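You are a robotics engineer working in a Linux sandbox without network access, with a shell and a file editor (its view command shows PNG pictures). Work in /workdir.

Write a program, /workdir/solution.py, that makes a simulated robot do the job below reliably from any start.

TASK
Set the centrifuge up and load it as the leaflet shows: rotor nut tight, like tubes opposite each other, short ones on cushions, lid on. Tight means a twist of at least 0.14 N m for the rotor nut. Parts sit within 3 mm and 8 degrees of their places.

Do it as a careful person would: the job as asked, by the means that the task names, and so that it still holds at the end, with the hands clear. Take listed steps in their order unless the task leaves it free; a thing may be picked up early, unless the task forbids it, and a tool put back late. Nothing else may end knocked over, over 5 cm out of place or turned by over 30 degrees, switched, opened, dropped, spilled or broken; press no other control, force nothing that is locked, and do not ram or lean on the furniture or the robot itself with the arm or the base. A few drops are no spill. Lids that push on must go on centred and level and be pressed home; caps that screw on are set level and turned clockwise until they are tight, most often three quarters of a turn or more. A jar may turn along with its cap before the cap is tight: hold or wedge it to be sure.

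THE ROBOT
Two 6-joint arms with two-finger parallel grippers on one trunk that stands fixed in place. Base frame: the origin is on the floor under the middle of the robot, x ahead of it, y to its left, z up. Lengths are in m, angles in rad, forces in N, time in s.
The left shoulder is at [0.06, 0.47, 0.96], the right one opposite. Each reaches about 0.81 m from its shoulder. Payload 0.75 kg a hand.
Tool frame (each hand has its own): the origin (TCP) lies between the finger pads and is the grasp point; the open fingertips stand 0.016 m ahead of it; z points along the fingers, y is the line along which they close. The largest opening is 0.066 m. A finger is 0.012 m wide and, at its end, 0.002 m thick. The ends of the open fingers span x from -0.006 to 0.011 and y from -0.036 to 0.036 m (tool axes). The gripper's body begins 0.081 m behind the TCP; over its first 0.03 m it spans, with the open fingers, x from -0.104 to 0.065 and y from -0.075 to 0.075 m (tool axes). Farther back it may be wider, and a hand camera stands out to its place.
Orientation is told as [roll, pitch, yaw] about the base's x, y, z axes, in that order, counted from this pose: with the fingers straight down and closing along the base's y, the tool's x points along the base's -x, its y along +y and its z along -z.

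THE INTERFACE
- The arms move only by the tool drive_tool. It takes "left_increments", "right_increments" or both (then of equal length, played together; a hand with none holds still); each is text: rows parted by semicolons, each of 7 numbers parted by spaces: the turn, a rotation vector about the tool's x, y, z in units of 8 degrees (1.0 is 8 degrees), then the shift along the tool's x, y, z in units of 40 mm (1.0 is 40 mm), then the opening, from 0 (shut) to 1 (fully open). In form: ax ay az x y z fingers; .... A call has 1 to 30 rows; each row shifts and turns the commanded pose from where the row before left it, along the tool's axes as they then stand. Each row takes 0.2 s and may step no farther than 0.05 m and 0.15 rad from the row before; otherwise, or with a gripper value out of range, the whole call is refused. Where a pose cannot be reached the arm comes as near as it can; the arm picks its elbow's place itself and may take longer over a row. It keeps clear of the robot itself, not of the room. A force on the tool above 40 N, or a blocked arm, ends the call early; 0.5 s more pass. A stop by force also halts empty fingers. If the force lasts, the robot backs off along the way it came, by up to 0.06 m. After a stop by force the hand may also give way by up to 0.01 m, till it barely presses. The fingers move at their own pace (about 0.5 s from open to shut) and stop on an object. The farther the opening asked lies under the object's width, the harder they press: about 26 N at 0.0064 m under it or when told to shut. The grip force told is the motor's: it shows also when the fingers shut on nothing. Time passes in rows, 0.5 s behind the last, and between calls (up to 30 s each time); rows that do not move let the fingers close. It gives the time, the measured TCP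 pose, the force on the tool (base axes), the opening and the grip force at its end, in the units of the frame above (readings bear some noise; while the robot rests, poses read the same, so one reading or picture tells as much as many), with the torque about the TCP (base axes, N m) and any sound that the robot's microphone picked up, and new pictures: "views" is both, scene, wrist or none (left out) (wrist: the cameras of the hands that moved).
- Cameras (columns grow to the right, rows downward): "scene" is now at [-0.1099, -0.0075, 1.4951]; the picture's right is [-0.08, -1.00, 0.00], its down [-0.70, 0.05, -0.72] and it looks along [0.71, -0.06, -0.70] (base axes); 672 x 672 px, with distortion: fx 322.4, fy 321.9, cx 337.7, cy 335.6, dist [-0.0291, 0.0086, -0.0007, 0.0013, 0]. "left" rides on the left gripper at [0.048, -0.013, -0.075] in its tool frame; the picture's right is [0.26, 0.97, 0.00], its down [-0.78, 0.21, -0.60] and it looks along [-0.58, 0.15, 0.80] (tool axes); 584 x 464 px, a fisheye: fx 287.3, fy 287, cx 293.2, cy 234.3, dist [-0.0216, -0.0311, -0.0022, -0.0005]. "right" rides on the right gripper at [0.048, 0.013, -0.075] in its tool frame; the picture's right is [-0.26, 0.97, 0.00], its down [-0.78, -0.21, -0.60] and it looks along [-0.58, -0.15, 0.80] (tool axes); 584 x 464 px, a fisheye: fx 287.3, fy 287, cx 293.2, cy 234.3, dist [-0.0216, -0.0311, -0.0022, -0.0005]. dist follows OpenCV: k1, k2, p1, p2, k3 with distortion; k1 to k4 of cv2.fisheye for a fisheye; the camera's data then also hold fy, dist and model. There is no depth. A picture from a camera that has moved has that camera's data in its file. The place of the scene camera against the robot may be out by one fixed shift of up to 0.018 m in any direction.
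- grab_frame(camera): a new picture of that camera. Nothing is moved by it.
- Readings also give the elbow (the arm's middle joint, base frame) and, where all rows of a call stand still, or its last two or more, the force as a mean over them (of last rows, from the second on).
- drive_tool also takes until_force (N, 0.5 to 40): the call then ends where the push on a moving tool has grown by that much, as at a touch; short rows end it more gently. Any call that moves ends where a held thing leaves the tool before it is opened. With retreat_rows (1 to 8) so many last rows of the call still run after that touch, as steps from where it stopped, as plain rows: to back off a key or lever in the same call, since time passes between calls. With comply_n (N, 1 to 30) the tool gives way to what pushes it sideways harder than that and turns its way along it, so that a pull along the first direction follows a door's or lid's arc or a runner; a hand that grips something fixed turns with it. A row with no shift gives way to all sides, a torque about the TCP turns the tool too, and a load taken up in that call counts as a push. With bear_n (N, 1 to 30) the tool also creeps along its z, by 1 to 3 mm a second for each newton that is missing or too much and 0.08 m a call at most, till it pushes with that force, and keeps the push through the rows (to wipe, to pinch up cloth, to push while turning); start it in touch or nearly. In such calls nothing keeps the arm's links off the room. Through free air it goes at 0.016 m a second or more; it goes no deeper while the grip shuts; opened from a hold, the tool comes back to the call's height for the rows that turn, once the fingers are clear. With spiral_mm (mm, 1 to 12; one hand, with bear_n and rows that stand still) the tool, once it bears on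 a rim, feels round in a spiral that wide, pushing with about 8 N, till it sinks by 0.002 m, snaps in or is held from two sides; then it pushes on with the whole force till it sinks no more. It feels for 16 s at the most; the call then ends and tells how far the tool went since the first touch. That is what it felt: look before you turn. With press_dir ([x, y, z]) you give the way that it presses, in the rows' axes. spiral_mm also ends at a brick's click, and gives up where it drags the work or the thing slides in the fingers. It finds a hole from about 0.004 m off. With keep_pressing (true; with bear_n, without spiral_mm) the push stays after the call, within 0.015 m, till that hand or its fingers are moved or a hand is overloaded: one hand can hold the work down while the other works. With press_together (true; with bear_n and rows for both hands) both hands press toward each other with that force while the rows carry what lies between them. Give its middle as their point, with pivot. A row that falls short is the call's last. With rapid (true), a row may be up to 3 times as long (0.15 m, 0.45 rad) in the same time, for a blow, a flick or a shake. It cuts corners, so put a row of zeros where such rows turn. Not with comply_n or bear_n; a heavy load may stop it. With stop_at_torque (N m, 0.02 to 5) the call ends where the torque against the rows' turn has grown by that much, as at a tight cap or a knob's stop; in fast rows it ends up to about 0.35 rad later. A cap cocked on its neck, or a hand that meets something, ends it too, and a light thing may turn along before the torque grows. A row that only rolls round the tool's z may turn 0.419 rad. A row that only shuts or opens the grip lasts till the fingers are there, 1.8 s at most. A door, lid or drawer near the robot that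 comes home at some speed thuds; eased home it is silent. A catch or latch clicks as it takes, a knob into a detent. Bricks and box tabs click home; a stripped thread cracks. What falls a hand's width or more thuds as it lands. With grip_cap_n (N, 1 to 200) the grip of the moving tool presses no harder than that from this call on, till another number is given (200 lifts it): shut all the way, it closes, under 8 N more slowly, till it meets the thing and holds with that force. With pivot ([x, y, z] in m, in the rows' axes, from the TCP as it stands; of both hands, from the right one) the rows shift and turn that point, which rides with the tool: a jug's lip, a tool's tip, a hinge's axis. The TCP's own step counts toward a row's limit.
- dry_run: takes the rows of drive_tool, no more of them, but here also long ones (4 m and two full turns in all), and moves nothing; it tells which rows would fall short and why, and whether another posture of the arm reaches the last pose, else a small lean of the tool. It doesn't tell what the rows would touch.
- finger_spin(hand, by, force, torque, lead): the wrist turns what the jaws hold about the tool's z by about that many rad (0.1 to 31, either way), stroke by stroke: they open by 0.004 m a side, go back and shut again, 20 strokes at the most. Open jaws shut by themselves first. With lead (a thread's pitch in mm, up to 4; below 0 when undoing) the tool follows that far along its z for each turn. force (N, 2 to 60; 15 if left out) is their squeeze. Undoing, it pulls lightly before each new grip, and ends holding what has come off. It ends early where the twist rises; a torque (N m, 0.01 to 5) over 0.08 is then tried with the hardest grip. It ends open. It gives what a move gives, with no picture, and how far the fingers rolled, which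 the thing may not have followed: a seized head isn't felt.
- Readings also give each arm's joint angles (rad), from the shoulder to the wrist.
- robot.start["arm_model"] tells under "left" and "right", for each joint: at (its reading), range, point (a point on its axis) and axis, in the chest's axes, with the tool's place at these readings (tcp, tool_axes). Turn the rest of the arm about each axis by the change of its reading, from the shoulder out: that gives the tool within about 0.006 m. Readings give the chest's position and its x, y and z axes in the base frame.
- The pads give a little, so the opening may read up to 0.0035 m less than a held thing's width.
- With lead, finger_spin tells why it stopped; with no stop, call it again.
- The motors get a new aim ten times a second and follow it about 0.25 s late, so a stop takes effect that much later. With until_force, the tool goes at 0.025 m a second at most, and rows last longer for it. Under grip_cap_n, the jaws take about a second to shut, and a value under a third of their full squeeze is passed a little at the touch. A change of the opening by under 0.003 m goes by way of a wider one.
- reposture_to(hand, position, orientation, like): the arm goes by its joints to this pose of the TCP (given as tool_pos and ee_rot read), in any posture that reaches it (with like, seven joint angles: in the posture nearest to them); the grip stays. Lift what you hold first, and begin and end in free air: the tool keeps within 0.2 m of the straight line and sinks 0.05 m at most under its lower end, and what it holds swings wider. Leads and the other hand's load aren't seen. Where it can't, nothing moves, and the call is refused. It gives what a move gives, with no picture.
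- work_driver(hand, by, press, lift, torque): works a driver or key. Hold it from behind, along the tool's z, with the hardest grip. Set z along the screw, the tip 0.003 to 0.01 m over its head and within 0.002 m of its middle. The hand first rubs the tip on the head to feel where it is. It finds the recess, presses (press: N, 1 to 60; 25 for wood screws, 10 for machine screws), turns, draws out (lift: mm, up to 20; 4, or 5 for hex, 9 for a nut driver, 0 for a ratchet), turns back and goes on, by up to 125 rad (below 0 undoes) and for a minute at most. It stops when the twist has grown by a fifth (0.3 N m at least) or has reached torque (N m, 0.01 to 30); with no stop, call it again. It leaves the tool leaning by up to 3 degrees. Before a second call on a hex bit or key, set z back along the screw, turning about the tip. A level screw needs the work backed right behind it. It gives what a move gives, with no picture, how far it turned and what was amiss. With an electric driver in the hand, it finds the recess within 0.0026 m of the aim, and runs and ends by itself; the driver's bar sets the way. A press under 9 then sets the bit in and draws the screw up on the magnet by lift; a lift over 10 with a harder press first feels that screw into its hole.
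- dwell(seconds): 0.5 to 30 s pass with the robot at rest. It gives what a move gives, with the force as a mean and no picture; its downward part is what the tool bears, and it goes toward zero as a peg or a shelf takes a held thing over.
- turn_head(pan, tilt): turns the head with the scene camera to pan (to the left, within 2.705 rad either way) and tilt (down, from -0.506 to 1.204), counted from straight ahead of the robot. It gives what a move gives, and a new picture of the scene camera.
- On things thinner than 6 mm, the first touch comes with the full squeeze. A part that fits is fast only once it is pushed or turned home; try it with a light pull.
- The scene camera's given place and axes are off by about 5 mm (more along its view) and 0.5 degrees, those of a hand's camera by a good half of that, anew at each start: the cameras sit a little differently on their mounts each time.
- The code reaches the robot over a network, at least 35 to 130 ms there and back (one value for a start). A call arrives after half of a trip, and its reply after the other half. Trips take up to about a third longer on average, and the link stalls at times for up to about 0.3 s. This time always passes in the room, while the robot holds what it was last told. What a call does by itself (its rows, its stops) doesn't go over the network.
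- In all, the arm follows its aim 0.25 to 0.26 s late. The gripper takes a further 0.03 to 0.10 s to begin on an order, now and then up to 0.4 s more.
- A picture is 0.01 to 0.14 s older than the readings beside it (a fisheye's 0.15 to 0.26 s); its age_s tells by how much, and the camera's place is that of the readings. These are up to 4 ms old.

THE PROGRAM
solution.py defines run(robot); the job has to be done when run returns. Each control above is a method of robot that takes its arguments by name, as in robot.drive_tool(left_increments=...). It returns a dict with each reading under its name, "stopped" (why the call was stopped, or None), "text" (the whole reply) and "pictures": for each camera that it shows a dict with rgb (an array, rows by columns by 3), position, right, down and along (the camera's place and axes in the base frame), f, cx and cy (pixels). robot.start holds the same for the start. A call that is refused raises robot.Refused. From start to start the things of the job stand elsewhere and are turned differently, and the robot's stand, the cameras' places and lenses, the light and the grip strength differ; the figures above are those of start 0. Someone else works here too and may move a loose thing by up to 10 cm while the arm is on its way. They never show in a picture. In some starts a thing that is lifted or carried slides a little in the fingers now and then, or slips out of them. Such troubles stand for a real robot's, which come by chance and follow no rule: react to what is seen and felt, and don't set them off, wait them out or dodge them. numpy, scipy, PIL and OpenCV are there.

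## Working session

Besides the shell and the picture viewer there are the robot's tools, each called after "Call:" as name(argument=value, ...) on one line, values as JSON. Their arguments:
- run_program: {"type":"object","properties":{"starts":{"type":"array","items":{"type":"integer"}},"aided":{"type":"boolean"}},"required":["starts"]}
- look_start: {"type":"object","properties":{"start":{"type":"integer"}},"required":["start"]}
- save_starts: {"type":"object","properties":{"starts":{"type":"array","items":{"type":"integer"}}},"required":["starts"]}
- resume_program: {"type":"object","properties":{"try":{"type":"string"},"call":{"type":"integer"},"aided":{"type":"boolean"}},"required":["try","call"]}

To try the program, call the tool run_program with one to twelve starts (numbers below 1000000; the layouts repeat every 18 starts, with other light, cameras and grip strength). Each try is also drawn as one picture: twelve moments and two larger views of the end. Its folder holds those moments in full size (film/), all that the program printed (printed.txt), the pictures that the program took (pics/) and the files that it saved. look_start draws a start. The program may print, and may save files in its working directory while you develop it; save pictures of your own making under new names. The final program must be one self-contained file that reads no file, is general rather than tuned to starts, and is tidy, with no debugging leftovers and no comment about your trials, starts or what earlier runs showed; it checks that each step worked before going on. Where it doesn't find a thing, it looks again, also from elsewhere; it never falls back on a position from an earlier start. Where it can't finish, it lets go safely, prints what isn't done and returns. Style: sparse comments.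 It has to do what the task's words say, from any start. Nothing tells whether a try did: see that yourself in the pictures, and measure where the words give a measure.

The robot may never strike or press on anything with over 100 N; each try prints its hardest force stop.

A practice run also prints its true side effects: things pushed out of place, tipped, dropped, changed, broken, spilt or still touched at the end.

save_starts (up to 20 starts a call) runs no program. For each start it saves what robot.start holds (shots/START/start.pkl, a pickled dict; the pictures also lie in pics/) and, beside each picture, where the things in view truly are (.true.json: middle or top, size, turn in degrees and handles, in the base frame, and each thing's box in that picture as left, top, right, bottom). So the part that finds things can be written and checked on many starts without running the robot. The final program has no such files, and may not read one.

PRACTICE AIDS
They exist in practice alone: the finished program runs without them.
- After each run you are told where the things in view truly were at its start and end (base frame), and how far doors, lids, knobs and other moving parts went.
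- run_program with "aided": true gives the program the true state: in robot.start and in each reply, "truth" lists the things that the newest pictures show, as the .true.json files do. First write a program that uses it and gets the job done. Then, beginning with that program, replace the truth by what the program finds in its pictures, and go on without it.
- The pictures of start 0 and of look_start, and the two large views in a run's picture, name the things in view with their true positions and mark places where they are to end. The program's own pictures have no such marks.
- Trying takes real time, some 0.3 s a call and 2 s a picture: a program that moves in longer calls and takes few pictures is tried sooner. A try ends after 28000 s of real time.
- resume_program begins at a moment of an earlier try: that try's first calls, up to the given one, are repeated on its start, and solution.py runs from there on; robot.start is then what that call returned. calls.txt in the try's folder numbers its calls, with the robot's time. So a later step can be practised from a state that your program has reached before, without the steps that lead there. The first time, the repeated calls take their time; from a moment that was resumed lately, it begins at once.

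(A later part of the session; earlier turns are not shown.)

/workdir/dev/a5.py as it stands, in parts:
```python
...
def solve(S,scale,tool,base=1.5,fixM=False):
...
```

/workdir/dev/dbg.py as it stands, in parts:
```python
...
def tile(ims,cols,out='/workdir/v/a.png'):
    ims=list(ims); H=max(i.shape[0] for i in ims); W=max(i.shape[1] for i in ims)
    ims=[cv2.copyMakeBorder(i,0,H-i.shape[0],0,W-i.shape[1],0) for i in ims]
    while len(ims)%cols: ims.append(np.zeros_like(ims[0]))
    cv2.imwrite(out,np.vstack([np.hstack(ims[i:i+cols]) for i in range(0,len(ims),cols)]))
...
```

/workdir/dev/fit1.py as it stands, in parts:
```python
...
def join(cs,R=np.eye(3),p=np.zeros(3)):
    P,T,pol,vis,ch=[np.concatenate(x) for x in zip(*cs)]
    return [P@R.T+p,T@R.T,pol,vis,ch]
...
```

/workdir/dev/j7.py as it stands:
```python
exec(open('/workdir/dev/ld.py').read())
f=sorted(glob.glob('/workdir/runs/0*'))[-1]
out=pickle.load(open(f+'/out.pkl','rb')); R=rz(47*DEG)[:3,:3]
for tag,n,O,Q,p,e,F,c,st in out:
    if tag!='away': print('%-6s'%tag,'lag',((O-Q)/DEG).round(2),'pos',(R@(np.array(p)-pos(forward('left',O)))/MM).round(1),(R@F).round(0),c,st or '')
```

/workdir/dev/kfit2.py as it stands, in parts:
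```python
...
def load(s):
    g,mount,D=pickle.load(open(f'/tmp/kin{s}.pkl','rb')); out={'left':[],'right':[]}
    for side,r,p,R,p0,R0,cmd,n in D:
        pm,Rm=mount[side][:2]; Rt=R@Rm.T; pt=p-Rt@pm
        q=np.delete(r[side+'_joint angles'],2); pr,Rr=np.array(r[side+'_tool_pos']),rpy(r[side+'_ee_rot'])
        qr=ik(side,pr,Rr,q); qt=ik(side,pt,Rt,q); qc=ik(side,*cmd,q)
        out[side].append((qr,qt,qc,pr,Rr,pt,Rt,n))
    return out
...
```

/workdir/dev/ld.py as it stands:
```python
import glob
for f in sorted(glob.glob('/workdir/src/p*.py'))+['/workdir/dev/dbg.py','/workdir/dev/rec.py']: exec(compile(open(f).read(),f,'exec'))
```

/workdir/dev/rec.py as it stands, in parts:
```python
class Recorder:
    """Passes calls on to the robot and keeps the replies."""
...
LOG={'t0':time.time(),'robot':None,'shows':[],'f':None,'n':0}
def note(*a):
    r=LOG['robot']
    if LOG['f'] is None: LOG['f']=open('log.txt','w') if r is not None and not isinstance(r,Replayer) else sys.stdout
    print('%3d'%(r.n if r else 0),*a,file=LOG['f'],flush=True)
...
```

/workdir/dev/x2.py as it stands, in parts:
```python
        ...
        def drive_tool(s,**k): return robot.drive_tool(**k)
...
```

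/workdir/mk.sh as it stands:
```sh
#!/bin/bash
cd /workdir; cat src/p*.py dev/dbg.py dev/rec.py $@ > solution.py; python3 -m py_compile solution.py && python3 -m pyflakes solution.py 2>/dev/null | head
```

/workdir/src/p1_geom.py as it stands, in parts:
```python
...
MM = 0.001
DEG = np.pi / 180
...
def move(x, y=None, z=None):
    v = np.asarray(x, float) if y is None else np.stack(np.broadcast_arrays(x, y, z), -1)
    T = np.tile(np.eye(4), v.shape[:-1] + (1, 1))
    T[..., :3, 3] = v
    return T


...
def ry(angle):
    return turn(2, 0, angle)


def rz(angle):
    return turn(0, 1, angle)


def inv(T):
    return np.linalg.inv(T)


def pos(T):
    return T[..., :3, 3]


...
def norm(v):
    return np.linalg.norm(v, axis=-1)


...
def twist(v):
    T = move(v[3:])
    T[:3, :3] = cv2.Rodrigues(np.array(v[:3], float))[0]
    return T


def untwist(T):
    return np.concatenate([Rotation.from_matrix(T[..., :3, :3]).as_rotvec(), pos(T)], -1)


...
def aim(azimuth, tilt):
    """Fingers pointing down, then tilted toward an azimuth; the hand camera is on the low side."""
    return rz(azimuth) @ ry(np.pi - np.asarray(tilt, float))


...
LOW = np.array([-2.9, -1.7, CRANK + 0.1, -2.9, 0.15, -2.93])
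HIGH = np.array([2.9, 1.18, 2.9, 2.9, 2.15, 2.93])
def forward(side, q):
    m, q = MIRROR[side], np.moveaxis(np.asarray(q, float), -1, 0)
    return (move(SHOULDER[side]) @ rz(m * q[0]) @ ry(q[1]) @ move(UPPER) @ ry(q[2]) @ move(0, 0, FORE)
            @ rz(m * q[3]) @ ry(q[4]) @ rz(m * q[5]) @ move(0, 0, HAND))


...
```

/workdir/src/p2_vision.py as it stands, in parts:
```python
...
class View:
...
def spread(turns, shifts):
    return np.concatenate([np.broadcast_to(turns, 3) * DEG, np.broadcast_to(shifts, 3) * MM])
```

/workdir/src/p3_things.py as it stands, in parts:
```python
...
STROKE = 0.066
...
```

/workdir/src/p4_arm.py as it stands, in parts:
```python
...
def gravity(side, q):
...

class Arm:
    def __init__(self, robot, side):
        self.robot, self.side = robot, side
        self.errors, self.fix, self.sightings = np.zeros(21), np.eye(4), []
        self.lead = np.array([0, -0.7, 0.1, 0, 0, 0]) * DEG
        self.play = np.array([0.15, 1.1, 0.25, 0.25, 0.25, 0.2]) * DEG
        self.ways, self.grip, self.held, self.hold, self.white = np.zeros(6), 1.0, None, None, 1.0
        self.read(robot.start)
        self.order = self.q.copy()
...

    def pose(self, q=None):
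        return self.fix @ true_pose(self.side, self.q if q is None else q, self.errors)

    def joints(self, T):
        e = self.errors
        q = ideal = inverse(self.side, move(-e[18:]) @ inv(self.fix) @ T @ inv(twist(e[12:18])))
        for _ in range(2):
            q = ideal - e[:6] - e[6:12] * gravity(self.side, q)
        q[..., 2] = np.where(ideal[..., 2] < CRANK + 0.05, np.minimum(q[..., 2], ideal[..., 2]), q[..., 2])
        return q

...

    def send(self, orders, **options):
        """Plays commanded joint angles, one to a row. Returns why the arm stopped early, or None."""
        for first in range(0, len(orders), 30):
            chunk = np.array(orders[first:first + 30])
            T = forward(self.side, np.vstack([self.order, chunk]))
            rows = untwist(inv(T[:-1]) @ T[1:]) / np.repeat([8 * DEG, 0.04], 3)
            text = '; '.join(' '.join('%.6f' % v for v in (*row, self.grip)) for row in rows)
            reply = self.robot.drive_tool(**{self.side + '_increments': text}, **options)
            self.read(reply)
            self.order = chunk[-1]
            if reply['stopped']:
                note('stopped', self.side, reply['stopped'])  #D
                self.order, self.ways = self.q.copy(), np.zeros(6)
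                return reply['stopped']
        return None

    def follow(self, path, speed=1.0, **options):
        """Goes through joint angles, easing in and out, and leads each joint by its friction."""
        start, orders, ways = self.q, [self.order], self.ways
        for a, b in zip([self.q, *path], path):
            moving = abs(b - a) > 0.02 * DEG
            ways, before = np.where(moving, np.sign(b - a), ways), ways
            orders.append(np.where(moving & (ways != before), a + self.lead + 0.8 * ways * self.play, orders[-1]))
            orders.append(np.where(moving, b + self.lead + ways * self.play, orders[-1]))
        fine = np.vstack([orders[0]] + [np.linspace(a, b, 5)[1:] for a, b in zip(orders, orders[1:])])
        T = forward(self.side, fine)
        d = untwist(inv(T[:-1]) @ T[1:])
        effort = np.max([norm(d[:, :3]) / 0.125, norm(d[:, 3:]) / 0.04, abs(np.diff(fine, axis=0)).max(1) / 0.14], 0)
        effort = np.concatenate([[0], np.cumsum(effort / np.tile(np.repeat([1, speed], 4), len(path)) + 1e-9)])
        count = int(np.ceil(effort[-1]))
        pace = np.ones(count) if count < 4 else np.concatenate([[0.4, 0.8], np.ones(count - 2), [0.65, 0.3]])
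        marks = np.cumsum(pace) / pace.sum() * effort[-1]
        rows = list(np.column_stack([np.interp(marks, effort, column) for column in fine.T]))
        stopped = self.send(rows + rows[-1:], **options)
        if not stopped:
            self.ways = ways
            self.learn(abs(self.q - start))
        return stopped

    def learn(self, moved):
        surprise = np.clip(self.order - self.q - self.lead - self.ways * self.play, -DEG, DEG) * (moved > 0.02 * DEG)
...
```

```bash
cd /workdir; python3 dev/j7.py
```

```text
rep    lag [-0.09 -0.39 -0.59  0.1  -0.57  0.48] pos [-2.5 -1.4 -9.1] [-8. -0. -2.] 1.6 
go     lag [ 0.3   0.   -0.51 -0.02  0.51  0.19] pos [ 0.4  3.2 -2.6] [ 0. -0.  2.] 2.5 
rest   lag [ 0.19 -0.28 -0.51 -0.02  0.22  0.19] pos [-0.5  2.3 -6.4] [-5.  1. -1.] 3.3 
rest   lag [ 0.19 -0.4  -0.51 -0.02  0.22  0.19] pos [-0.5  2.3 -6.5] [-6.  1. -1.] 4.1 
rest   lag [ 0.19 -0.4  -0.51 -0.02  0.22  0.19] pos [-0.5  2.1 -6.6] [-5.  0. -2.] 4.8 
ab     lag [ 0.19 -0.4  -0.51 -0.02  0.11  0.24] pos [-0.7  1.8 -6.7] [-6.  0. -1.] 5.6 
ab     lag [ 0.19 -0.4  -0.51 -0.02  0.11  0.19] pos [-0.6  1.3 -6.8] [-6.  1. -1.] 6.4 
ab     lag [ 0.19 -0.4  -0.39 -0.02  0.11  0.24] pos [-0.5  1.2 -6.9] [-6. -0. -1.] 7.2 
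ab     lag [ 0.07 -0.4  -0.39 -0.02  0.11  0.19] pos [-0.5  1.2 -6.9] [-6.  0. -1.] 7.9 
ab     lag [ 0.07 -0.51 -0.39 -0.02  0.11  0.24] pos [-0.5  1.1 -7. ] [-6.  0. -1.] 8.7 
ab     lag [ 0.07 -0.51 -0.39 -0.02  0.11  0.19] pos [-0.5  1.  -7. ] [-5.  1. -1.] 9.5 
ab     lag [ 0.07 -0.51 -0.39 -0.02  0.11  0.24] pos [-0.5  1.  -7.1] [-4.  0. -1.] 10.3 
ab     lag [ 0.07 -0.51 -0.39 -0.02  0.11  0.19] pos [-0.5  0.9 -7.2] [-5.  1. -0.] 11.0 
ab     lag [ 0.07 -0.51 -0.28 -0.02 -0.01  0.24] pos [-0.5  0.9 -7.2] [-5. -0. -1.] 11.8 
ab     lag [ 0.07 -0.51 -0.28 -0.02 -0.01  0.19] pos [-0.4  0.8 -7.3] [-4.  0. -1.] 12.6 
ab     lag [ 0.07 -0.51 -0.28 -0.02 -0.01  0.24] pos [-0.5  1.1 -7.2] [-5.  0. -0.] 13.3 
ab     lag [ 0.07 -0.63 -0.28 -0.02 -0.01  0.19] pos [-0.5  1.1 -7.3] [-4.  0. -2.] 14.1 
ab     lag [ 0.07 -0.63 -0.28 -0.02 -0.01  0.24] pos [-0.5  1.  -7.4] [-4.  0. -1.] 14.9 
ab     lag [ 0.07 -0.63 -0.28 -0.02 -0.01  0.19] pos [-0.5  1.  -7.5] [-4.  1. -1.] 15.7 
ab     lag [ 0.07 -0.63 -0.28 -0.02 -0.01  0.24] pos [-0.5  0.9 -7.5] [-3.  1. -1.] 16.4 
ab     lag [ 0.07 -0.63 -0.28 -0.02 -0.01  0.19] pos [-0.5  0.9 -7.6] [-4. -0. -1.] 17.2 
ab     lag [ 0.07 -0.63 -0.28 -0.02 -0.01  0.24] pos [-0.5  0.9 -7.7] [-3. -0. -1.] 18.0 
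ab     lag [ 0.07 -0.63 -0.28 -0.02 -0.01  0.19] pos [-0.5  0.8 -8. ] [-1. -0.  1.] 18.7 
ab     lag [ 0.07 -0.63 -0.28 -0.02 -0.01  0.24] pos [-0.6  0.7 -8.2] [-2.  0.  0.] 19.5 
ab     lag [ 0.07 -0.69 -0.28 -0.02 -0.01  0.19] pos [-0.6  0.7 -8.3] [-1. -1. -0.] 20.3 
tiny   lag [ 0.07 -0.69 -0.28 -0.02 -0.01  0.19] pos [-0.6  0.7 -8.5] [-2.  1.  1.] 21.0 
tiny   lag [ 0.07 -0.69 -0.28 -0.02 -0.01  0.19] pos [-0.7  0.9 -8.8] [-2.  1.  1.] 21.8 
tiny   lag [ 0.07 -0.69 -0.28 -0.02 -0.01  0.19] pos [-0.7  0.7 -8.9] [-2.  1.  2.] 22.6 
tiny   lag [ 0.07 -0.69 -0.28 -0.02 -0.01  0.08] pos [-0.7  0.7 -9. ] [-1.  1.  2.] 23.4 
tiny   lag [ 0.07 -0.69 -0.28 -0.02 -0.01  0.08] pos [-0.7  0.7 -9.2] [-2. -1.  0.] 24.1 
tiny   lag [ 0.07 -0.69 -0.28 -0.02 -0.01  0.08] pos [-0.7  0.7 -9.3] [-1.  0.  1.] 24.9 
tiny   lag [ 0.02 -0.69 -0.28 -0.02 -0.01  0.08] pos [-0.4  0.4 -9.2] [-2.  0.  0.] 25.7 
tiny   lag [ 0.02 -0.69 -0.28 -0.02 -0.01  0.08] pos [-0.4  0.4 -9.3] [-1.  0.  0.] 26.4 
tiny   lag [ 0.02 -0.69 -0.28 -0.02 -0.01  0.08] pos [-0.4  0.4 -9.4] [-1. -1.  1.] 27.2 
tiny   lag [ 0.02 -0.69 -0.28 -0.02 -0.01  0.08] pos [-0.4  0.4 -9.5] [-2. -0. -0.] 28.0 
tiny   lag [ 0.02 -0.8  -0.28 -0.02 -0.01  0.08] pos [-0.4  0.4 -9.6] [-2. -0.  0.] 28.7 
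tiny   lag [ 0.02 -0.8  -0.28 -0.02 -0.01  0.08] pos [-0.4  0.4 -9.7] [-2. -0.  0.] 29.5 
return lag [ 0.19 -0.4  -0.39 -0.07  0.22  0.31] pos [-0.1  1.9 -5.9] [-5. -1. -1.] 32.5 
return lag [ 0.19 -0.23 -0.51 -0.02  0.28  0.08] pos [-0.2  1.6 -4.5] [2. 1. 2.] 35.5 
return lag [ 0.07 -0.51 -0.22  0.1   0.11  0.19] pos [ 0.2  1.4 -6.5] [-5.  1. -2.] 38.4 
return lag [ 0.19 -0.8   0.41  0.1  -0.29  0.08] pos [ 0.5  2.9 -6.2] [-5. -0. -1.] 41.4 
return lag [ 0.07 -0.51  0.41  0.21 -0.12  0.08] pos [ 1.   1.6 -2.4] [1. 1. 2.] 44.3 
return lag [ 0.19 -0.28 -0.28  0.1  -0.12  0.42] pos [-0.7  2.3 -4.7] [ 3. -0.  1.] 47.3 
return lag [ 0.07 -0.63  0.01  0.21 -0.12  0.08] pos [-0.3  2.2 -5.8] [-4. -0. -2.] 50.2 
return lag [ 0.19 -0.4   0.01 -0.07 -0.12  0.19] pos [-0.1  2.  -4.5] [-3.  1.  0.] 53.2 
repret lag [ 0.19 -0.4   0.29  0.21 -0.01  0.19] pos [ 1.   2.6 -1.8] [1. 0. 1.] 55.4 
repret lag [ 0.19 -0.11 -0.22 -0.02  0.51  0.31] pos [ 1.5  2.8 -1.6] [1. 0. 0.] 57.4 
repret lag [ 0.07 -0.23  0.01  0.5   0.28  0.08] pos [ 1.1  2.5 -2.1] [1. 1. 2.] 59.4 
repret lag [ 0.19 -0.28  0.29 -0.02  0.22  0.31] pos [ 1.7  2.4 -1.6] [2. 1. 2.] 61.4 
down   lag [ 0.19 -0.43 -0.36 -0.07  0.1   0.29] pos [-0.6  1.4 -6.7] [3. 2. 1.] 62.2 
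down   lag [ 0.19 -0.45 -0.33 -0.07 -0.01  0.28] pos [-0.7  1.4 -6.5] [3. 0. 2.] 63.0 
down   lag [ 0.19 -0.48 -0.65 -0.07  0.27  0.27] pos [-1.2  1.4 -9.4] [ 4. -1.  2.] 63.8 
down   lag [ 0.19 -0.62 -0.62 -0.07  0.16  0.26] pos [-1.3  1.3 -9.1] [4. 0. 1.] 64.6 
down   lag [ 0.07 -0.64 -0.48 -0.07  0.04  0.24] pos [-1.2  1.3 -8.8] [4. 0. 2.] 65.4 
down   lag [ 0.07 -0.67 -0.57 -0.07  0.21  0.23] pos [-1.   1.2 -9.4] [3. 0. 2.] 66.2 
down   lag [ 0.07 -0.69 -0.48 -0.07  0.09  0.22] pos [-1.   1.2 -9.1] [3. 0. 2.] 66.9 
down   lag [ 0.07 -0.71 -0.35 -0.07 -0.02  0.21] pos [-1.   1.1 -8.9] [2. 0. 2.] 67.7 
down   lag [ 0.07 -0.74 -0.21 -0.07 -0.02  0.2 ] pos [-0.7  1.2 -8.8] [ 4. -0.  2.] 68.5 
down   lag [ 0.07 -0.76 -0.3  -0.07  0.04  0.18] pos [-0.3  1.  -9.4] [4. 0. 3.] 69.2 
down   lag [ 0.07 -0.78 -0.28 -0.07 -0.08  0.17] pos [-0.5  1.  -9.1] [ 4. -1.  1.] 70.0 
down   lag [ 0.07 -0.8  -0.54 -0.07  0.1   0.16] pos [ -0.9   1.1 -10.8] [ 5. -0.  2.] 70.8 
down   lag [ 0.07 -0.82 -0.47 -0.07  0.1   0.15] pos [ -0.7   1.  -11. ] [4. 0. 2.] 71.6 
down   lag [ 0.07 -0.84 -0.33 -0.07 -0.01  0.14] pos [ -0.7   1.  -10.8] [4. 0. 2.] 72.3 
down   lag [ 0.07 -0.86 -0.43 -0.06  0.1   0.12] pos [ -0.6   1.1 -11.6] [ 4. -0.  3.] 73.1 
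down   lag [ 0.07 -0.88 -0.41 -0.06 -0.01  0.11] pos [ -0.8   1.1 -11.3] [ 4. -0.  2.] 73.9 
down   lag [ 0.07 -0.9  -0.28 -0.06 -0.06  0.1 ] pos [ -0.7   1.1 -11. ] [5. 1. 3.] 74.6 
down   lag [ 0.07 -0.92 -0.84 -0.06  0.23  0.09] pos [ -1.2   1.  -14.1] [6. 0. 1.] 75.4 
down   lag [ 0.07 -0.94 -0.77 -0.06  0.12  0.08] pos [ -1.2   1.  -14.1] [5. 0. 2.] 76.2 
down   lag [ 0.07 -0.96 -0.64 -0.06  0.12  0.07] pos [ -1.4   0.9 -13.9] [6. 1. 3.] 77.0 
down   lag [ 0.07 -0.98 -0.63 -0.06  0.13  0.05] pos [ -1.2   1.  -13.7] [3. 1. 1.] 77.7 
down   lag [ 0.07 -0.99 -0.5  -0.06  0.02  0.04] pos [ -1.2   1.  -13.3] [ 2. -0.  1.] 78.5 
down   lag [ 0.07 -1.01 -0.37 -0.06 -0.09  0.03] pos [ -1.2   1.  -12.9] [3. 1. 1.] 79.3 
down   lag [ 0.07 -1.03 -0.36 -0.06  0.09  0.02] pos [ -0.5   1.1 -12.7] [5. 0. 1.] 80.0 
down   lag [ 0.07 -1.04 -0.75 -0.06  0.27  0.12] pos [ -1.2   1.  -15.2] [ 6. -0.  2.] 80.8 
down   lag [ 0.07 -1.06 -0.8  -0.05  0.27  0.11] pos [ -1.1   0.9 -15.3] [6. 1. 2.] 81.6 
down   lag [ 0.07 -1.07 -0.68 -0.05  0.28  0.1 ] pos [ -1.2   0.9 -15.1] [ 5. -0.  1.] 82.6 
down   lag [ 0.07 -1.09 -0.67 -0.05  0.17  0.09] pos [ -1.2   0.9 -14.7] [ 1. -0.  1.] 83.3 
down   lag [ 0.07 -1.1  -0.54 -0.05  0.12  0.08] pos [ -1.    0.9 -14.2] [ 3. -0.  2.] 84.1 
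down   lag [ 0.07 -1.12 -0.82 -0.05  0.36  0.07] pos [ -1.3   1.  -16. ] [ 6. -0.  2.] 84.9 
down   lag [ 0.07 -1.13 -0.7  -0.05  0.25  0.05] pos [ -1.5   1.  -15.7] [ 6. -1.  2.] 85.7 
down   lag [ 0.07 -1.14 -0.76 -0.05  0.2   0.04] pos [ -1.4   0.9 -16.3] [ 6. -0.  2.] 86.5 
down   lag [ 0.07 -1.16 -0.75 -0.05  0.21  0.03] pos [ -1.5   0.9 -16.3] [ 7. -1.  2.] 87.2 
down   lag [ 0.07 -1.17 -0.75 -0.05  0.34  0.08] pos [ -1.2   1.1 -16.1] [6. 1. 2.] 88.0 
down   lag [ 0.07 -1.18 -0.63 -0.05  0.23  0.07] pos [ -1.3   1.2 -15.8] [ 6. -0.  3.] 88.8 
down   lag [ 0.07 -1.19 -1.08 -0.04  0.53  0.17] pos [ -1.5   1.1 -18. ] [ 4. -0.  0.] 89.7 
down   lag [ 0.07 -1.21 -0.97 -0.04  0.42  0.16] pos [ -1.5   1.1 -17.5] [ 1. -0.  0.] 90.5 
down   lag [ 0.07 -1.22 -0.85 -0.04  0.32  0.15] pos [ -1.2   1.  -17. ] [ 6. -0.  1.] 91.3 
down   lag [ 0.07 -1.23 -0.74 -0.04  0.27  0.14] pos [ -1.3   1.1 -16.6] [ 5. -1.  1.] 92.1 
down   lag [ 0.07 -1.24 -0.74 -0.04  0.28  0.13] pos [ -0.9   1.1 -16.4] [ 6. -1.  2.] 92.8 
down2  lag [ 0.07 -1.28 -0.68 -0.03  0.27  0.08] pos [ -1.2   1.1 -16.6] [ 6. -0.  2.] 93.6 
down2  lag [ 0.07 -1.31 -0.47 -0.03  0.09  0.04] pos [ -1.1   0.9 -15.6] [ 5. -1.  2.] 94.4 
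down2  lag [ 0.07 -1.34 -1.01 -0.02  0.38  0.11] pos [ -2.2   1.2 -19. ] [ 5. -0.  0.] 95.2 
down2  lag [ 0.07 -1.37 -0.58 -0.02  0.26  0.07] pos [ -1.3   1.2 -17.2] [ 7. -1.  2.] 96.0 
down2  lag [ 0.07 -1.38 -0.85 -0.01  0.38  0.02] pos [ -2.    1.1 -18.4] [6. 0. 2.] 96.9 
down2  lag [ 0.07 -1.4  -0.67 -0.01  0.17  0.1 ] pos [ -1.9   0.9 -17.6] [6. 1. 2.] 97.7 
down2  lag [ 0.07 -1.41 -0.67  0.    0.18  0.06] pos [ -1.7   1.2 -17.7] [ 6. -0.  2.] 98.5 
down2  lag [ 0.07 -1.42 -0.74  0.01  0.31  0.07] pos [ -2.    1.2 -18.5] [7. 1. 1.] 99.3 
down2  lag [ 0.07 -1.42 -0.87  0.02  0.44  0.03] pos [ -2.    1.4 -19.1] [6. 0. 2.] 100.0 
down2  lag [ 0.07 -1.42 -1.01  0.02  0.47  0.1 ] pos [ -2.5   1.4 -19.3] [ 6. -0.  2.] 100.8 
down2  lag [ 0.07 -1.41 -0.92  0.03  0.38  0.06] pos [ -2.3   1.4 -19.1] [ 6. -0.  2.] 101.6 
down2  lag [ 0.07 -1.4  -0.84  0.04  0.41  0.02] pos [ -2.5   1.4 -18.4] [6. 0. 2.] 102.4 
down2  lag [ 0.07 -1.39 -0.72  0.05  0.32 -0.02] pos [ -2.2   1.7 -17.3] [6. 1. 1.] 103.1 
down2  lag [ 0.07 -1.37 -0.54  0.05  0.25  0.06] pos [ -1.9   1.5 -16.5] [4. 1. 1.] 103.9 
down2  lag [ 0.07 -1.35 -0.71  0.06  0.4   0.13] pos [ -2.    1.6 -17.2] [ 6. -0.  2.] 104.7 
down2  lag [ 0.07 -1.32 -0.49  0.07  0.27  0.09] pos [ -1.6   1.7 -15.6] [4. 1. 1.] 105.5 
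down2  lag [ 0.07 -1.29 -0.73  0.08  0.37  0.11] pos [ -2.3   1.6 -16.8] [6. 1. 2.] 106.2 
down2  lag [ 0.07 -1.26 -0.63  0.09  0.24  0.07] pos [ -2.2   1.8 -15.7] [6. 0. 1.] 107.1 
down2  lag [ 0.07 -1.11 -0.71  0.1   0.41  0.15] pos [ -2.2   1.9 -15.5] [ 5. -0.  1.] 107.9 
down2  lag [ 0.07 -1.07 -0.97  0.11  0.46  0.22] pos [ -2.8   1.8 -16.6] [6. 1. 1.] 108.7 
```

```bash
cd /workdir; python3 - <<'E'
import re
s=open('src/p4_arm.py').read()
a=s.index('class Arm:'); b=s.index('    def pose(self')
s=s[:a]+'''SAG = np.array([0, -1.9, -0.4, -0.3, -0.3, 0]) * DEG
PLAY = np.array([0.2, 1.1, 0.4, 0.15, 0.22, 0.12]) * DEG


def rates(pose, q):
    """How a pose turns and shifts, in its own axes, with each joint."""
    T = pose(q + 1e-6 * np.eye(7, 6, -1))
    return untwist(inv(T[0]) @ T[1:]).T / 1e-6


class Arm:
    def __init__(self, robot, side):
        self.robot, self.side = robot, side
        self.errors, self.fix, self.sightings = np.zeros(21), np.eye(4), []
        self.grip, self.held, self.hold, self.white = 1.0, None, None, 1.0
        self.read(robot.start)
        self.order, self.taut = self.q.copy(), np.zeros(6)
        self.told_mount = self.mount = inv(forward(side, self.q)) @ View(robot.start['pictures'][side]).T

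    def read(self, reply):
        side, T = self.side, move(reply[self.side + '_tool_pos'])
        T[:3, :3] = Rotation.from_euler('xyz', reply[side + '_ee_rot']).as_matrix()
        q = np.delete(reply[side + '_joint angles'], 2)
        J = rates(lambda q: forward(side, q), q) / spread(0.04, 0.1)[:, None]
        miss = untwist(inv(forward(side, q)) @ T @ ry(np.pi)) / spread(0.04, 0.1)
        self.q = q + np.linalg.solve(J.T @ J + np.eye(6) / (0.04 * DEG) ** 2, J.T @ miss)
        self.opening, self.force = reply[side + '_opening'], np.array(reply[side + '_ft_force'])
        self.torque = np.array(reply[side + '_wrist_torque'])
        if self.held:
            self.held.T = self.pose() @ self.hold

'''+s[b:]
a=s.index('    def send(self'); 
s=s[:a]+'''    def send(self, orders, **options):
        """Plays commanded joint angles, one to a row. Returns why the arm stopped early, or None."""
        for first in range(0, len(orders), 30):
            chunk = np.array(orders[first:first + 30])
            T = forward(self.side, np.vstack([self.order, chunk]))
            rows = untwist(inv(T[:-1]) @ T[1:]) / np.repeat([8 * DEG, 0.04], 3)
            text = '; '.join(' '.join('%.6f' % v for v in (*row, self.grip)) for row in rows)
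            reply = self.robot.drive_tool(**{self.side + '_increments': text}, **options)
            self.read(reply)
            self.order = chunk[-1]
            if reply['stopped']:
                note('stopped', self.side, reply['stopped'])  #D
                self.order, self.taut = self.q.copy(), np.zeros(6)
                return reply['stopped']
        return None

    def reposture(self, q):
        """Gives the arm its command outright."""
        self.order, self.taut = q + SAG * gravity(self.side, q), np.sign(q - self.q)
        T = forward(self.side, self.order) @ ry(np.pi)
        self.read(self.robot.reposture_to(hand=self.side, position=pos(T).tolist(), like=np.insert(q, 2, 0).tolist(),
                                          orientation=Rotation.from_matrix(T[:3, :3]).as_euler('xyz').tolist()))

    def follow(self, path, speed=1.0, **options):
        """Goes through joint angles, easing in and out, and leads each joint by its sag and its friction."""
        orders, taut = [self.order], self.taut
        for a, b in zip([self.q, *path], path):
            moving = abs(b - a) > 0.05 * DEG
            taut, before = np.where(moving, np.sign(b - a), taut), taut
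            lead = SAG * gravity(self.side, b) + taut * PLAY
            orders.append(np.where(moving & (taut != before), a + lead - 0.2 * taut * PLAY, orders[-1]))
            orders.append(np.where(moving, b + lead, orders[-1]))
        fine = np.vstack([orders[0]] + [np.linspace(a, b, 5)[1:] for a, b in zip(orders, orders[1:])])
        T = forward(self.side, fine)
        d = untwist(inv(T[:-1]) @ T[1:])
        effort = np.max([norm(d[:, :3]) / 0.125, norm(d[:, 3:]) / 0.04, abs(np.diff(fine, axis=0)).max(1) / 0.14], 0)
        effort = np.concatenate([[0], np.cumsum(effort / np.tile(np.repeat([1, speed], 4), len(path)) + 1e-9)])
        count = int(np.ceil(effort[-1]))
        pace = np.ones(count) if count < 4 else np.concatenate([[0.4, 0.8], np.ones(count - 2), [0.65, 0.3]])
        marks = np.cumsum(pace) / pace.sum() * effort[-1]
        rows = list(np.column_stack([np.interp(marks, effort, column) for column in fine.T]))
        self.taut = taut
        return self.send(rows + rows[-1:], **options)

    def glide(self, *poses, speed=0.6, **options):
        """Takes the tool along straight lines."""
        way = [self.pose()]
        for T in poses:
            start, step = way[-1], untwist(inv(way[-1]) @ T)
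            way += [start @ twist(step * s) for s in np.linspace(0, 1, int(norm(step[3:]) / 0.02 + norm(step[:3]) / 0.2) + 2)[1:]]
        return self.follow(np.clip(self.joints(np.array(way[1:])), LOW, HIGH), speed, **options)

    def nudge(self, point, goal, leeway, P=None):
        """One small step of a frame on the tool toward a goal, with the joints whose friction is least in the way."""
        before, T = self.q, self.pose() @ point
        J = rates(lambda q: self.pose(q) @ point, self.q) / leeway[:, None]
        miss, cost = untwist(inv(T) @ goal) / leeway, np.full(6, 1 / (P['reg'] * DEG))
        for _ in range(4):
            step = np.linalg.solve(J.T @ J + np.diag(cost ** 2), J.T @ miss)
            slop = PLAY * (1 - np.sign(step) * self.taut)
            cost = np.sqrt((P['reg'] * DEG) ** -2 + P['pen'] * (norm(J.T) * slop) ** 2 / (step ** 2 + 1e-8))
        kick = np.sign(step) * slop * P['kick'] * np.clip(abs(step) * norm(J.T) / P['thr'], 0, 1)
        order = self.order + P['gain'] * step + kick
        self.taut = self.taut + (order - self.order) / PLAY
        stopped = self.send([order] * P['rows'])
        self.taut = np.clip(self.taut - (self.q - before) / PLAY * (abs(self.taut) < 1), -1, 1)
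        return stopped

    def jaws(self, opening, **options):
        self.grip = float(np.clip(opening / STROKE, 0, 1))
        return self.send([self.order] * 2, **options)
'''
open('src/p4_arm.py','w').write(s)
E
cat > dev/x6.py <<'E'

def run(robot):
    robot = Recorder(robot); LOG['robot']=robot
    arm = Arm(robot,'left'); out=[]; arm.grip=0.3
    rng=np.random.default_rng(0)
    arm.reposture(arm.joints(move(0.4,0.2,1.0)@aim(-0.6,0)))
    base=dict(reg=3,pen=0.02,kick=0.7,thr=0.6,gain=0.85,rows=1)
    sets=[base,dict(base,kick=0,pen=0,gain=0.7),dict(base,pen=0.1,kick=0.5),dict(base,rows=2)]
    goals=[move(0.44,0.0,0.875)@aim(-0.9,0.1), move(0.47,0.04,0.885)@aim(-1.5,0.5)@rz(0.5), move(0.4,0.3,0.875)@aim(0,0), move(0.6,0.2,0.885)@aim(-0.4,0.5)]
    tip=move(0,0,0.016)
    for ig,G in enumerate(goals):
        for ip,P in enumerate(sets):
            G=move(*rng.normal(0,0.004,2),0)@G; H=G@tip
            arm.follow([arm.joints(move(0,0,0.03)@G@move(0,0,-0.06))]); arm.glide(G@move(0,0,-0.04))
            H=H@move(*rng.normal(0,0.0015,2),0)
            rec=[]
            for k in range(16):
                e=untwist(inv(H)@arm.pose()@tip); rec.append(np.r_[e[:3]/DEG,e[3:]/MM,arm.force,arm.taut,(arm.order-arm.q)/DEG])
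                z=-0.036 if k<6 else min(0,e[5]+0.005)
                arm.nudge(tip,H@move(0,0,z),spread([1,1,1.5],[0.4,0.4,2]),P)
            out.append((ig,ip,np.array(rec)))
    pickle.dump(out,open('out.pkl','wb'))
E
cat > dev/j8.py <<'E'
exec(open('/workdir/dev/ld.py').read())
np.set_printoptions(precision=1)
f=sorted(glob.glob('/workdir/runs/0*'))[-1]
out=pickle.load(open(f+'/out.pkl','rb'))
for ig,ip,r in out:
    print(ig,ip,'lat',norm(r[:,3:5]),'rot %.1f'%norm(r[:,:3]).max()); print('      z',r[:,5].round(0))
for ip in sorted({o[1] for o in out}):
    L=np.array([norm(o[2][:,3:5]) for o in out if o[1]==ip]); print(ip,'settle %.2f descent %.2f max %.1f'%(np.sqrt((L[:,3:7]**2).mean()),np.sqrt((L[:,7:]**2).mean()),L[:,7:].max()))
E
./mk.sh dev/x6.py
```

```text
(no output)
```

Call:
run_program(starts=[7], aided=true)

```text
start 7: the program ran to its end; ended at 281 s after 289 calls; force stops 0; side effects: none; picture: runs/014_start7/film.png
truly, at the start (base frame, m): centrifuge middle [0.418, 0.011, 0.794], turned -92.0 degrees; damper ring middle [0.258, 0.35, 0.745], turned 110.0 degrees; rotor middle [0.44, 0.335, 0.767], turned -90.0 degrees; tube sleeve middle [0.338, 0.477, 0.773], turned -174.0 degrees; yellow-capped tube middle [0.563, -0.205, 0.785], turned -90.0 degrees; tube sleeve middle [0.672, 0.315, 0.773], turned 0.0 degrees; purple-capped tube middle [0.563, -0.325, 0.785], turned -90.0 degrees; tube sleeve middle [0.616, 0.045, 0.773], turned -65.0 degrees; tube cushion middle [0.633, 0.296, 0.75], turned -47.0 degrees; short green-capped tube middle [0.657, -0.074, 0.771], turned -44.0 degrees; tube sleeve middle [0.604, 0.416, 0.773], turned 31.0 degrees; yellow-capped tube middle [0.563, -0.285, 0.785], turned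 -90.0 degrees; tube sleeve middle [0.417, 0.215, 0.777], turned -115.0 degrees; purple-capped tube middle [0.563, -0.245, 0.785], turned -90.0 degrees; tube sleeve middle [0.563, 0.205, 0.777], turned -90.0 degrees; tube cushion middle [0.647, 0.378, 0.75], turned 141.0 degrees
truly, at the end (base frame, m): centrifuge middle [0.418, 0.011, 0.794], turned -92.0 degrees; damper ring middle [0.258, 0.35, 0.745], turned 110.0 degrees; rotor middle [0.44, 0.335, 0.767], turned -90.0 degrees; tube sleeve middle [0.338, 0.477, 0.773], turned -174.0 degrees; yellow-capped tube middle [0.563, -0.205, 0.785], turned -90.0 degrees; tube sleeve middle [0.672, 0.315, 0.773], turned 0.0 degrees; purple-capped tube middle [0.563, -0.325, 0.785], turned -90.0 degrees; tube sleeve middle [0.616, 0.045, 0.773], turned -65.0 degrees; tube cushion middle [0.633, 0.296, 0.75], turned -47.0 degrees; short green-capped tube middle [0.657, -0.074, 0.771], turned -44.0 degrees; tube sleeve middle [0.604, 0.416, 0.773], turned 31.0 degrees; yellow-capped tube middle [0.563, -0.285, 0.785], turned -90.0 degrees; tube sleeve middle [0.417, 0.215, 0.777], turned -115.0 degrees; purple-capped tube middle [0.563, -0.245, 0.785], turned -90.0 degrees; tube sleeve middle [0.563, 0.205, 0.777], turned -90.0 degrees; tube cushion middle [0.647, 0.378, 0.75], turned 141.0 degrees
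```

```bash
cd /workdir; python3 dev/j8.py
```

```text
0 0 lat [1.2 1.2 1.2 0.9 1.9 2.2 0.8 3.3 4.6 1.8 0.5 0.6 2.8 1.1 0.5 0.3] rot 2.4
      z [-40. -37. -37. -31. -41. -27. -35. -39. -20. -22. -16. -18. -16.  -7.  -5.  -2.]
0 1 lat [2.3 1.7 1.2 0.8 2.1 1.2 1.1 1.4 0.9 2.2 1.4 1.2 1.7 0.7 0.4 1. ] rot 1.1
      z [-40. -39. -38. -33. -34. -36. -31. -28. -27. -27. -17. -17. -18. -11.  -7.  -5.]
0 2 lat [2.6 0.7 0.5 0.4 1.  0.8 0.6 0.4 1.5 0.5 0.6 0.1 0.6 1.8 0.3 0.3] rot 1.8
      z [-40. -37. -36. -36. -36. -36. -35. -30. -26. -22. -18. -14.  -8.   1.   0.   0.]
0 3 lat [2.8 1.7 1.2 1.9 0.7 1.5 2.5 0.1 0.8 0.3 1.8 2.4 0.2 0.7 0.7 2.9] rot 1.3
      z [-38. -36. -36. -34. -35. -38. -31. -26. -23. -18. -17.  -9.  -5.  -1.   4.  -4.]
1 0 lat [2.3 1.1 1.7 0.8 1.3 0.8 0.4 1.1 0.8 0.8 0.9 0.9 0.3 1.3 0.6 2.4] rot 1.2
      z [-41. -36. -34. -34. -34. -33. -36. -32. -28. -24. -20. -16. -12.  -8.  -3.  -2.]
1 1 lat [1.7 3.3 2.7 0.6 0.6 0.8 0.9 0.3 1.3 0.8 1.4 1.2 0.7 0.1 0.3 0.4] rot 0.5
      z [-40. -35. -34. -35. -35. -35. -35. -34. -30. -26. -22. -19. -15. -11.  -9.  -5.]
1 2 lat [1.3 1.1 0.8 0.9 1.4 1.4 1.3 0.3 1.2 0.9 0.6 0.3 1.1 0.6 1.7 1.7] rot 1.9
      z [-39. -37. -35. -34. -34. -34. -33. -30. -25. -21. -18. -15. -10.  -5.  -3.  -1.]
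1 3 lat [1.3 0.9 0.9 0.7 1.1 0.2 1.  0.6 1.7 0.5 2.3 0.7 0.1 1.1 1.  1. ] rot 0.7
      z [-40. -36. -34. -34. -33. -33. -33. -30. -26. -23. -18. -13.  -9.  -6.  -1.  -1.]
2 0 lat [0.9 0.7 0.4 0.7 0.8 0.4 0.2 2.4 0.3 0.4 0.8 0.6 0.2 1.6 0.3 0.3] rot 1.0
      z [-39. -36. -34. -34. -33. -33. -33. -32. -27. -24. -19. -15. -10.  -7.  -4.  -1.]
2 1 lat [1.7 1.5 1.  0.9 0.8 0.8 0.8 0.2 0.9 0.5 0.7 0.5 0.8 0.7 0.6 0.7] rot 0.5
      z [-38. -37. -36. -35. -35. -33. -33. -33. -32. -30. -25. -23. -20. -16. -12.  -9.]
2 2 lat [1.5 1.  0.8 0.7 0.5 0.6 0.3 0.7 0.2 0.4 0.5 0.2 0.4 0.4 0.7 0.2] rot 0.7
      z [-39. -36. -35. -35. -35. -35. -34. -31. -26. -23. -19. -14. -10.  -6.  -2.  -1.]
2 3 lat [3.1 0.9 0.1 0.2 0.3 0.4 0.5 0.3 0.3 0.6 0.4 0.5 0.7 0.4 1.1 0.3] rot 0.8
      z [-38. -36. -35. -35. -35. -35. -34. -32. -28. -23. -19. -16. -11.  -7.  -2.  -1.]
3 0 lat [0.9 0.9 2.  0.9 0.2 0.4 0.6 0.3 1.3 0.7 0.7 0.9 0.1 0.6 1.9 1.8] rot 0.7
      z [-40. -36. -35. -34. -34. -34. -33. -32. -27. -24. -19. -15. -11.  -7.  -2.  -0.]
3 1 lat [2.1 5.9 2.1 0.2 0.2 0.3 0.4 0.8 0.4 0.6 1.1 0.2 1.3 0.4 0.8 1.6] rot 0.6
      z [-41. -34. -35. -36. -36. -36. -36. -33. -30. -27. -23. -20. -16. -12.  -9.  -6.]
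3 2 lat [1.8 1.9 2.  1.4 0.5 0.9 0.9 0.4 2.3 2.3 0.5 0.6 0.7 0.8 1.1 1.1] rot 1.3
      z [-41. -36. -35. -34. -34. -34. -33. -33. -30. -25. -21. -17. -13.  -8.  -4.  -0.]
3 3 lat [3.5 0.4 0.7 3.  0.9 0.9 0.7 2.1 2.  1.5 2.  0.8 1.2 0.8 0.5 0.2] rot 2.0
      z [-40. -35. -35. -33. -33. -33. -33. -29. -26. -23. -18. -14. -11.  -7.  -3.  -1.]
0 settle 1.00 descent 1.48 max 4.6
1 settle 0.90 descent 0.97 max 2.2
2 settle 0.92 descent 0.96 max 2.3
3 settle 1.29 descent 1.20 max 2.9
```

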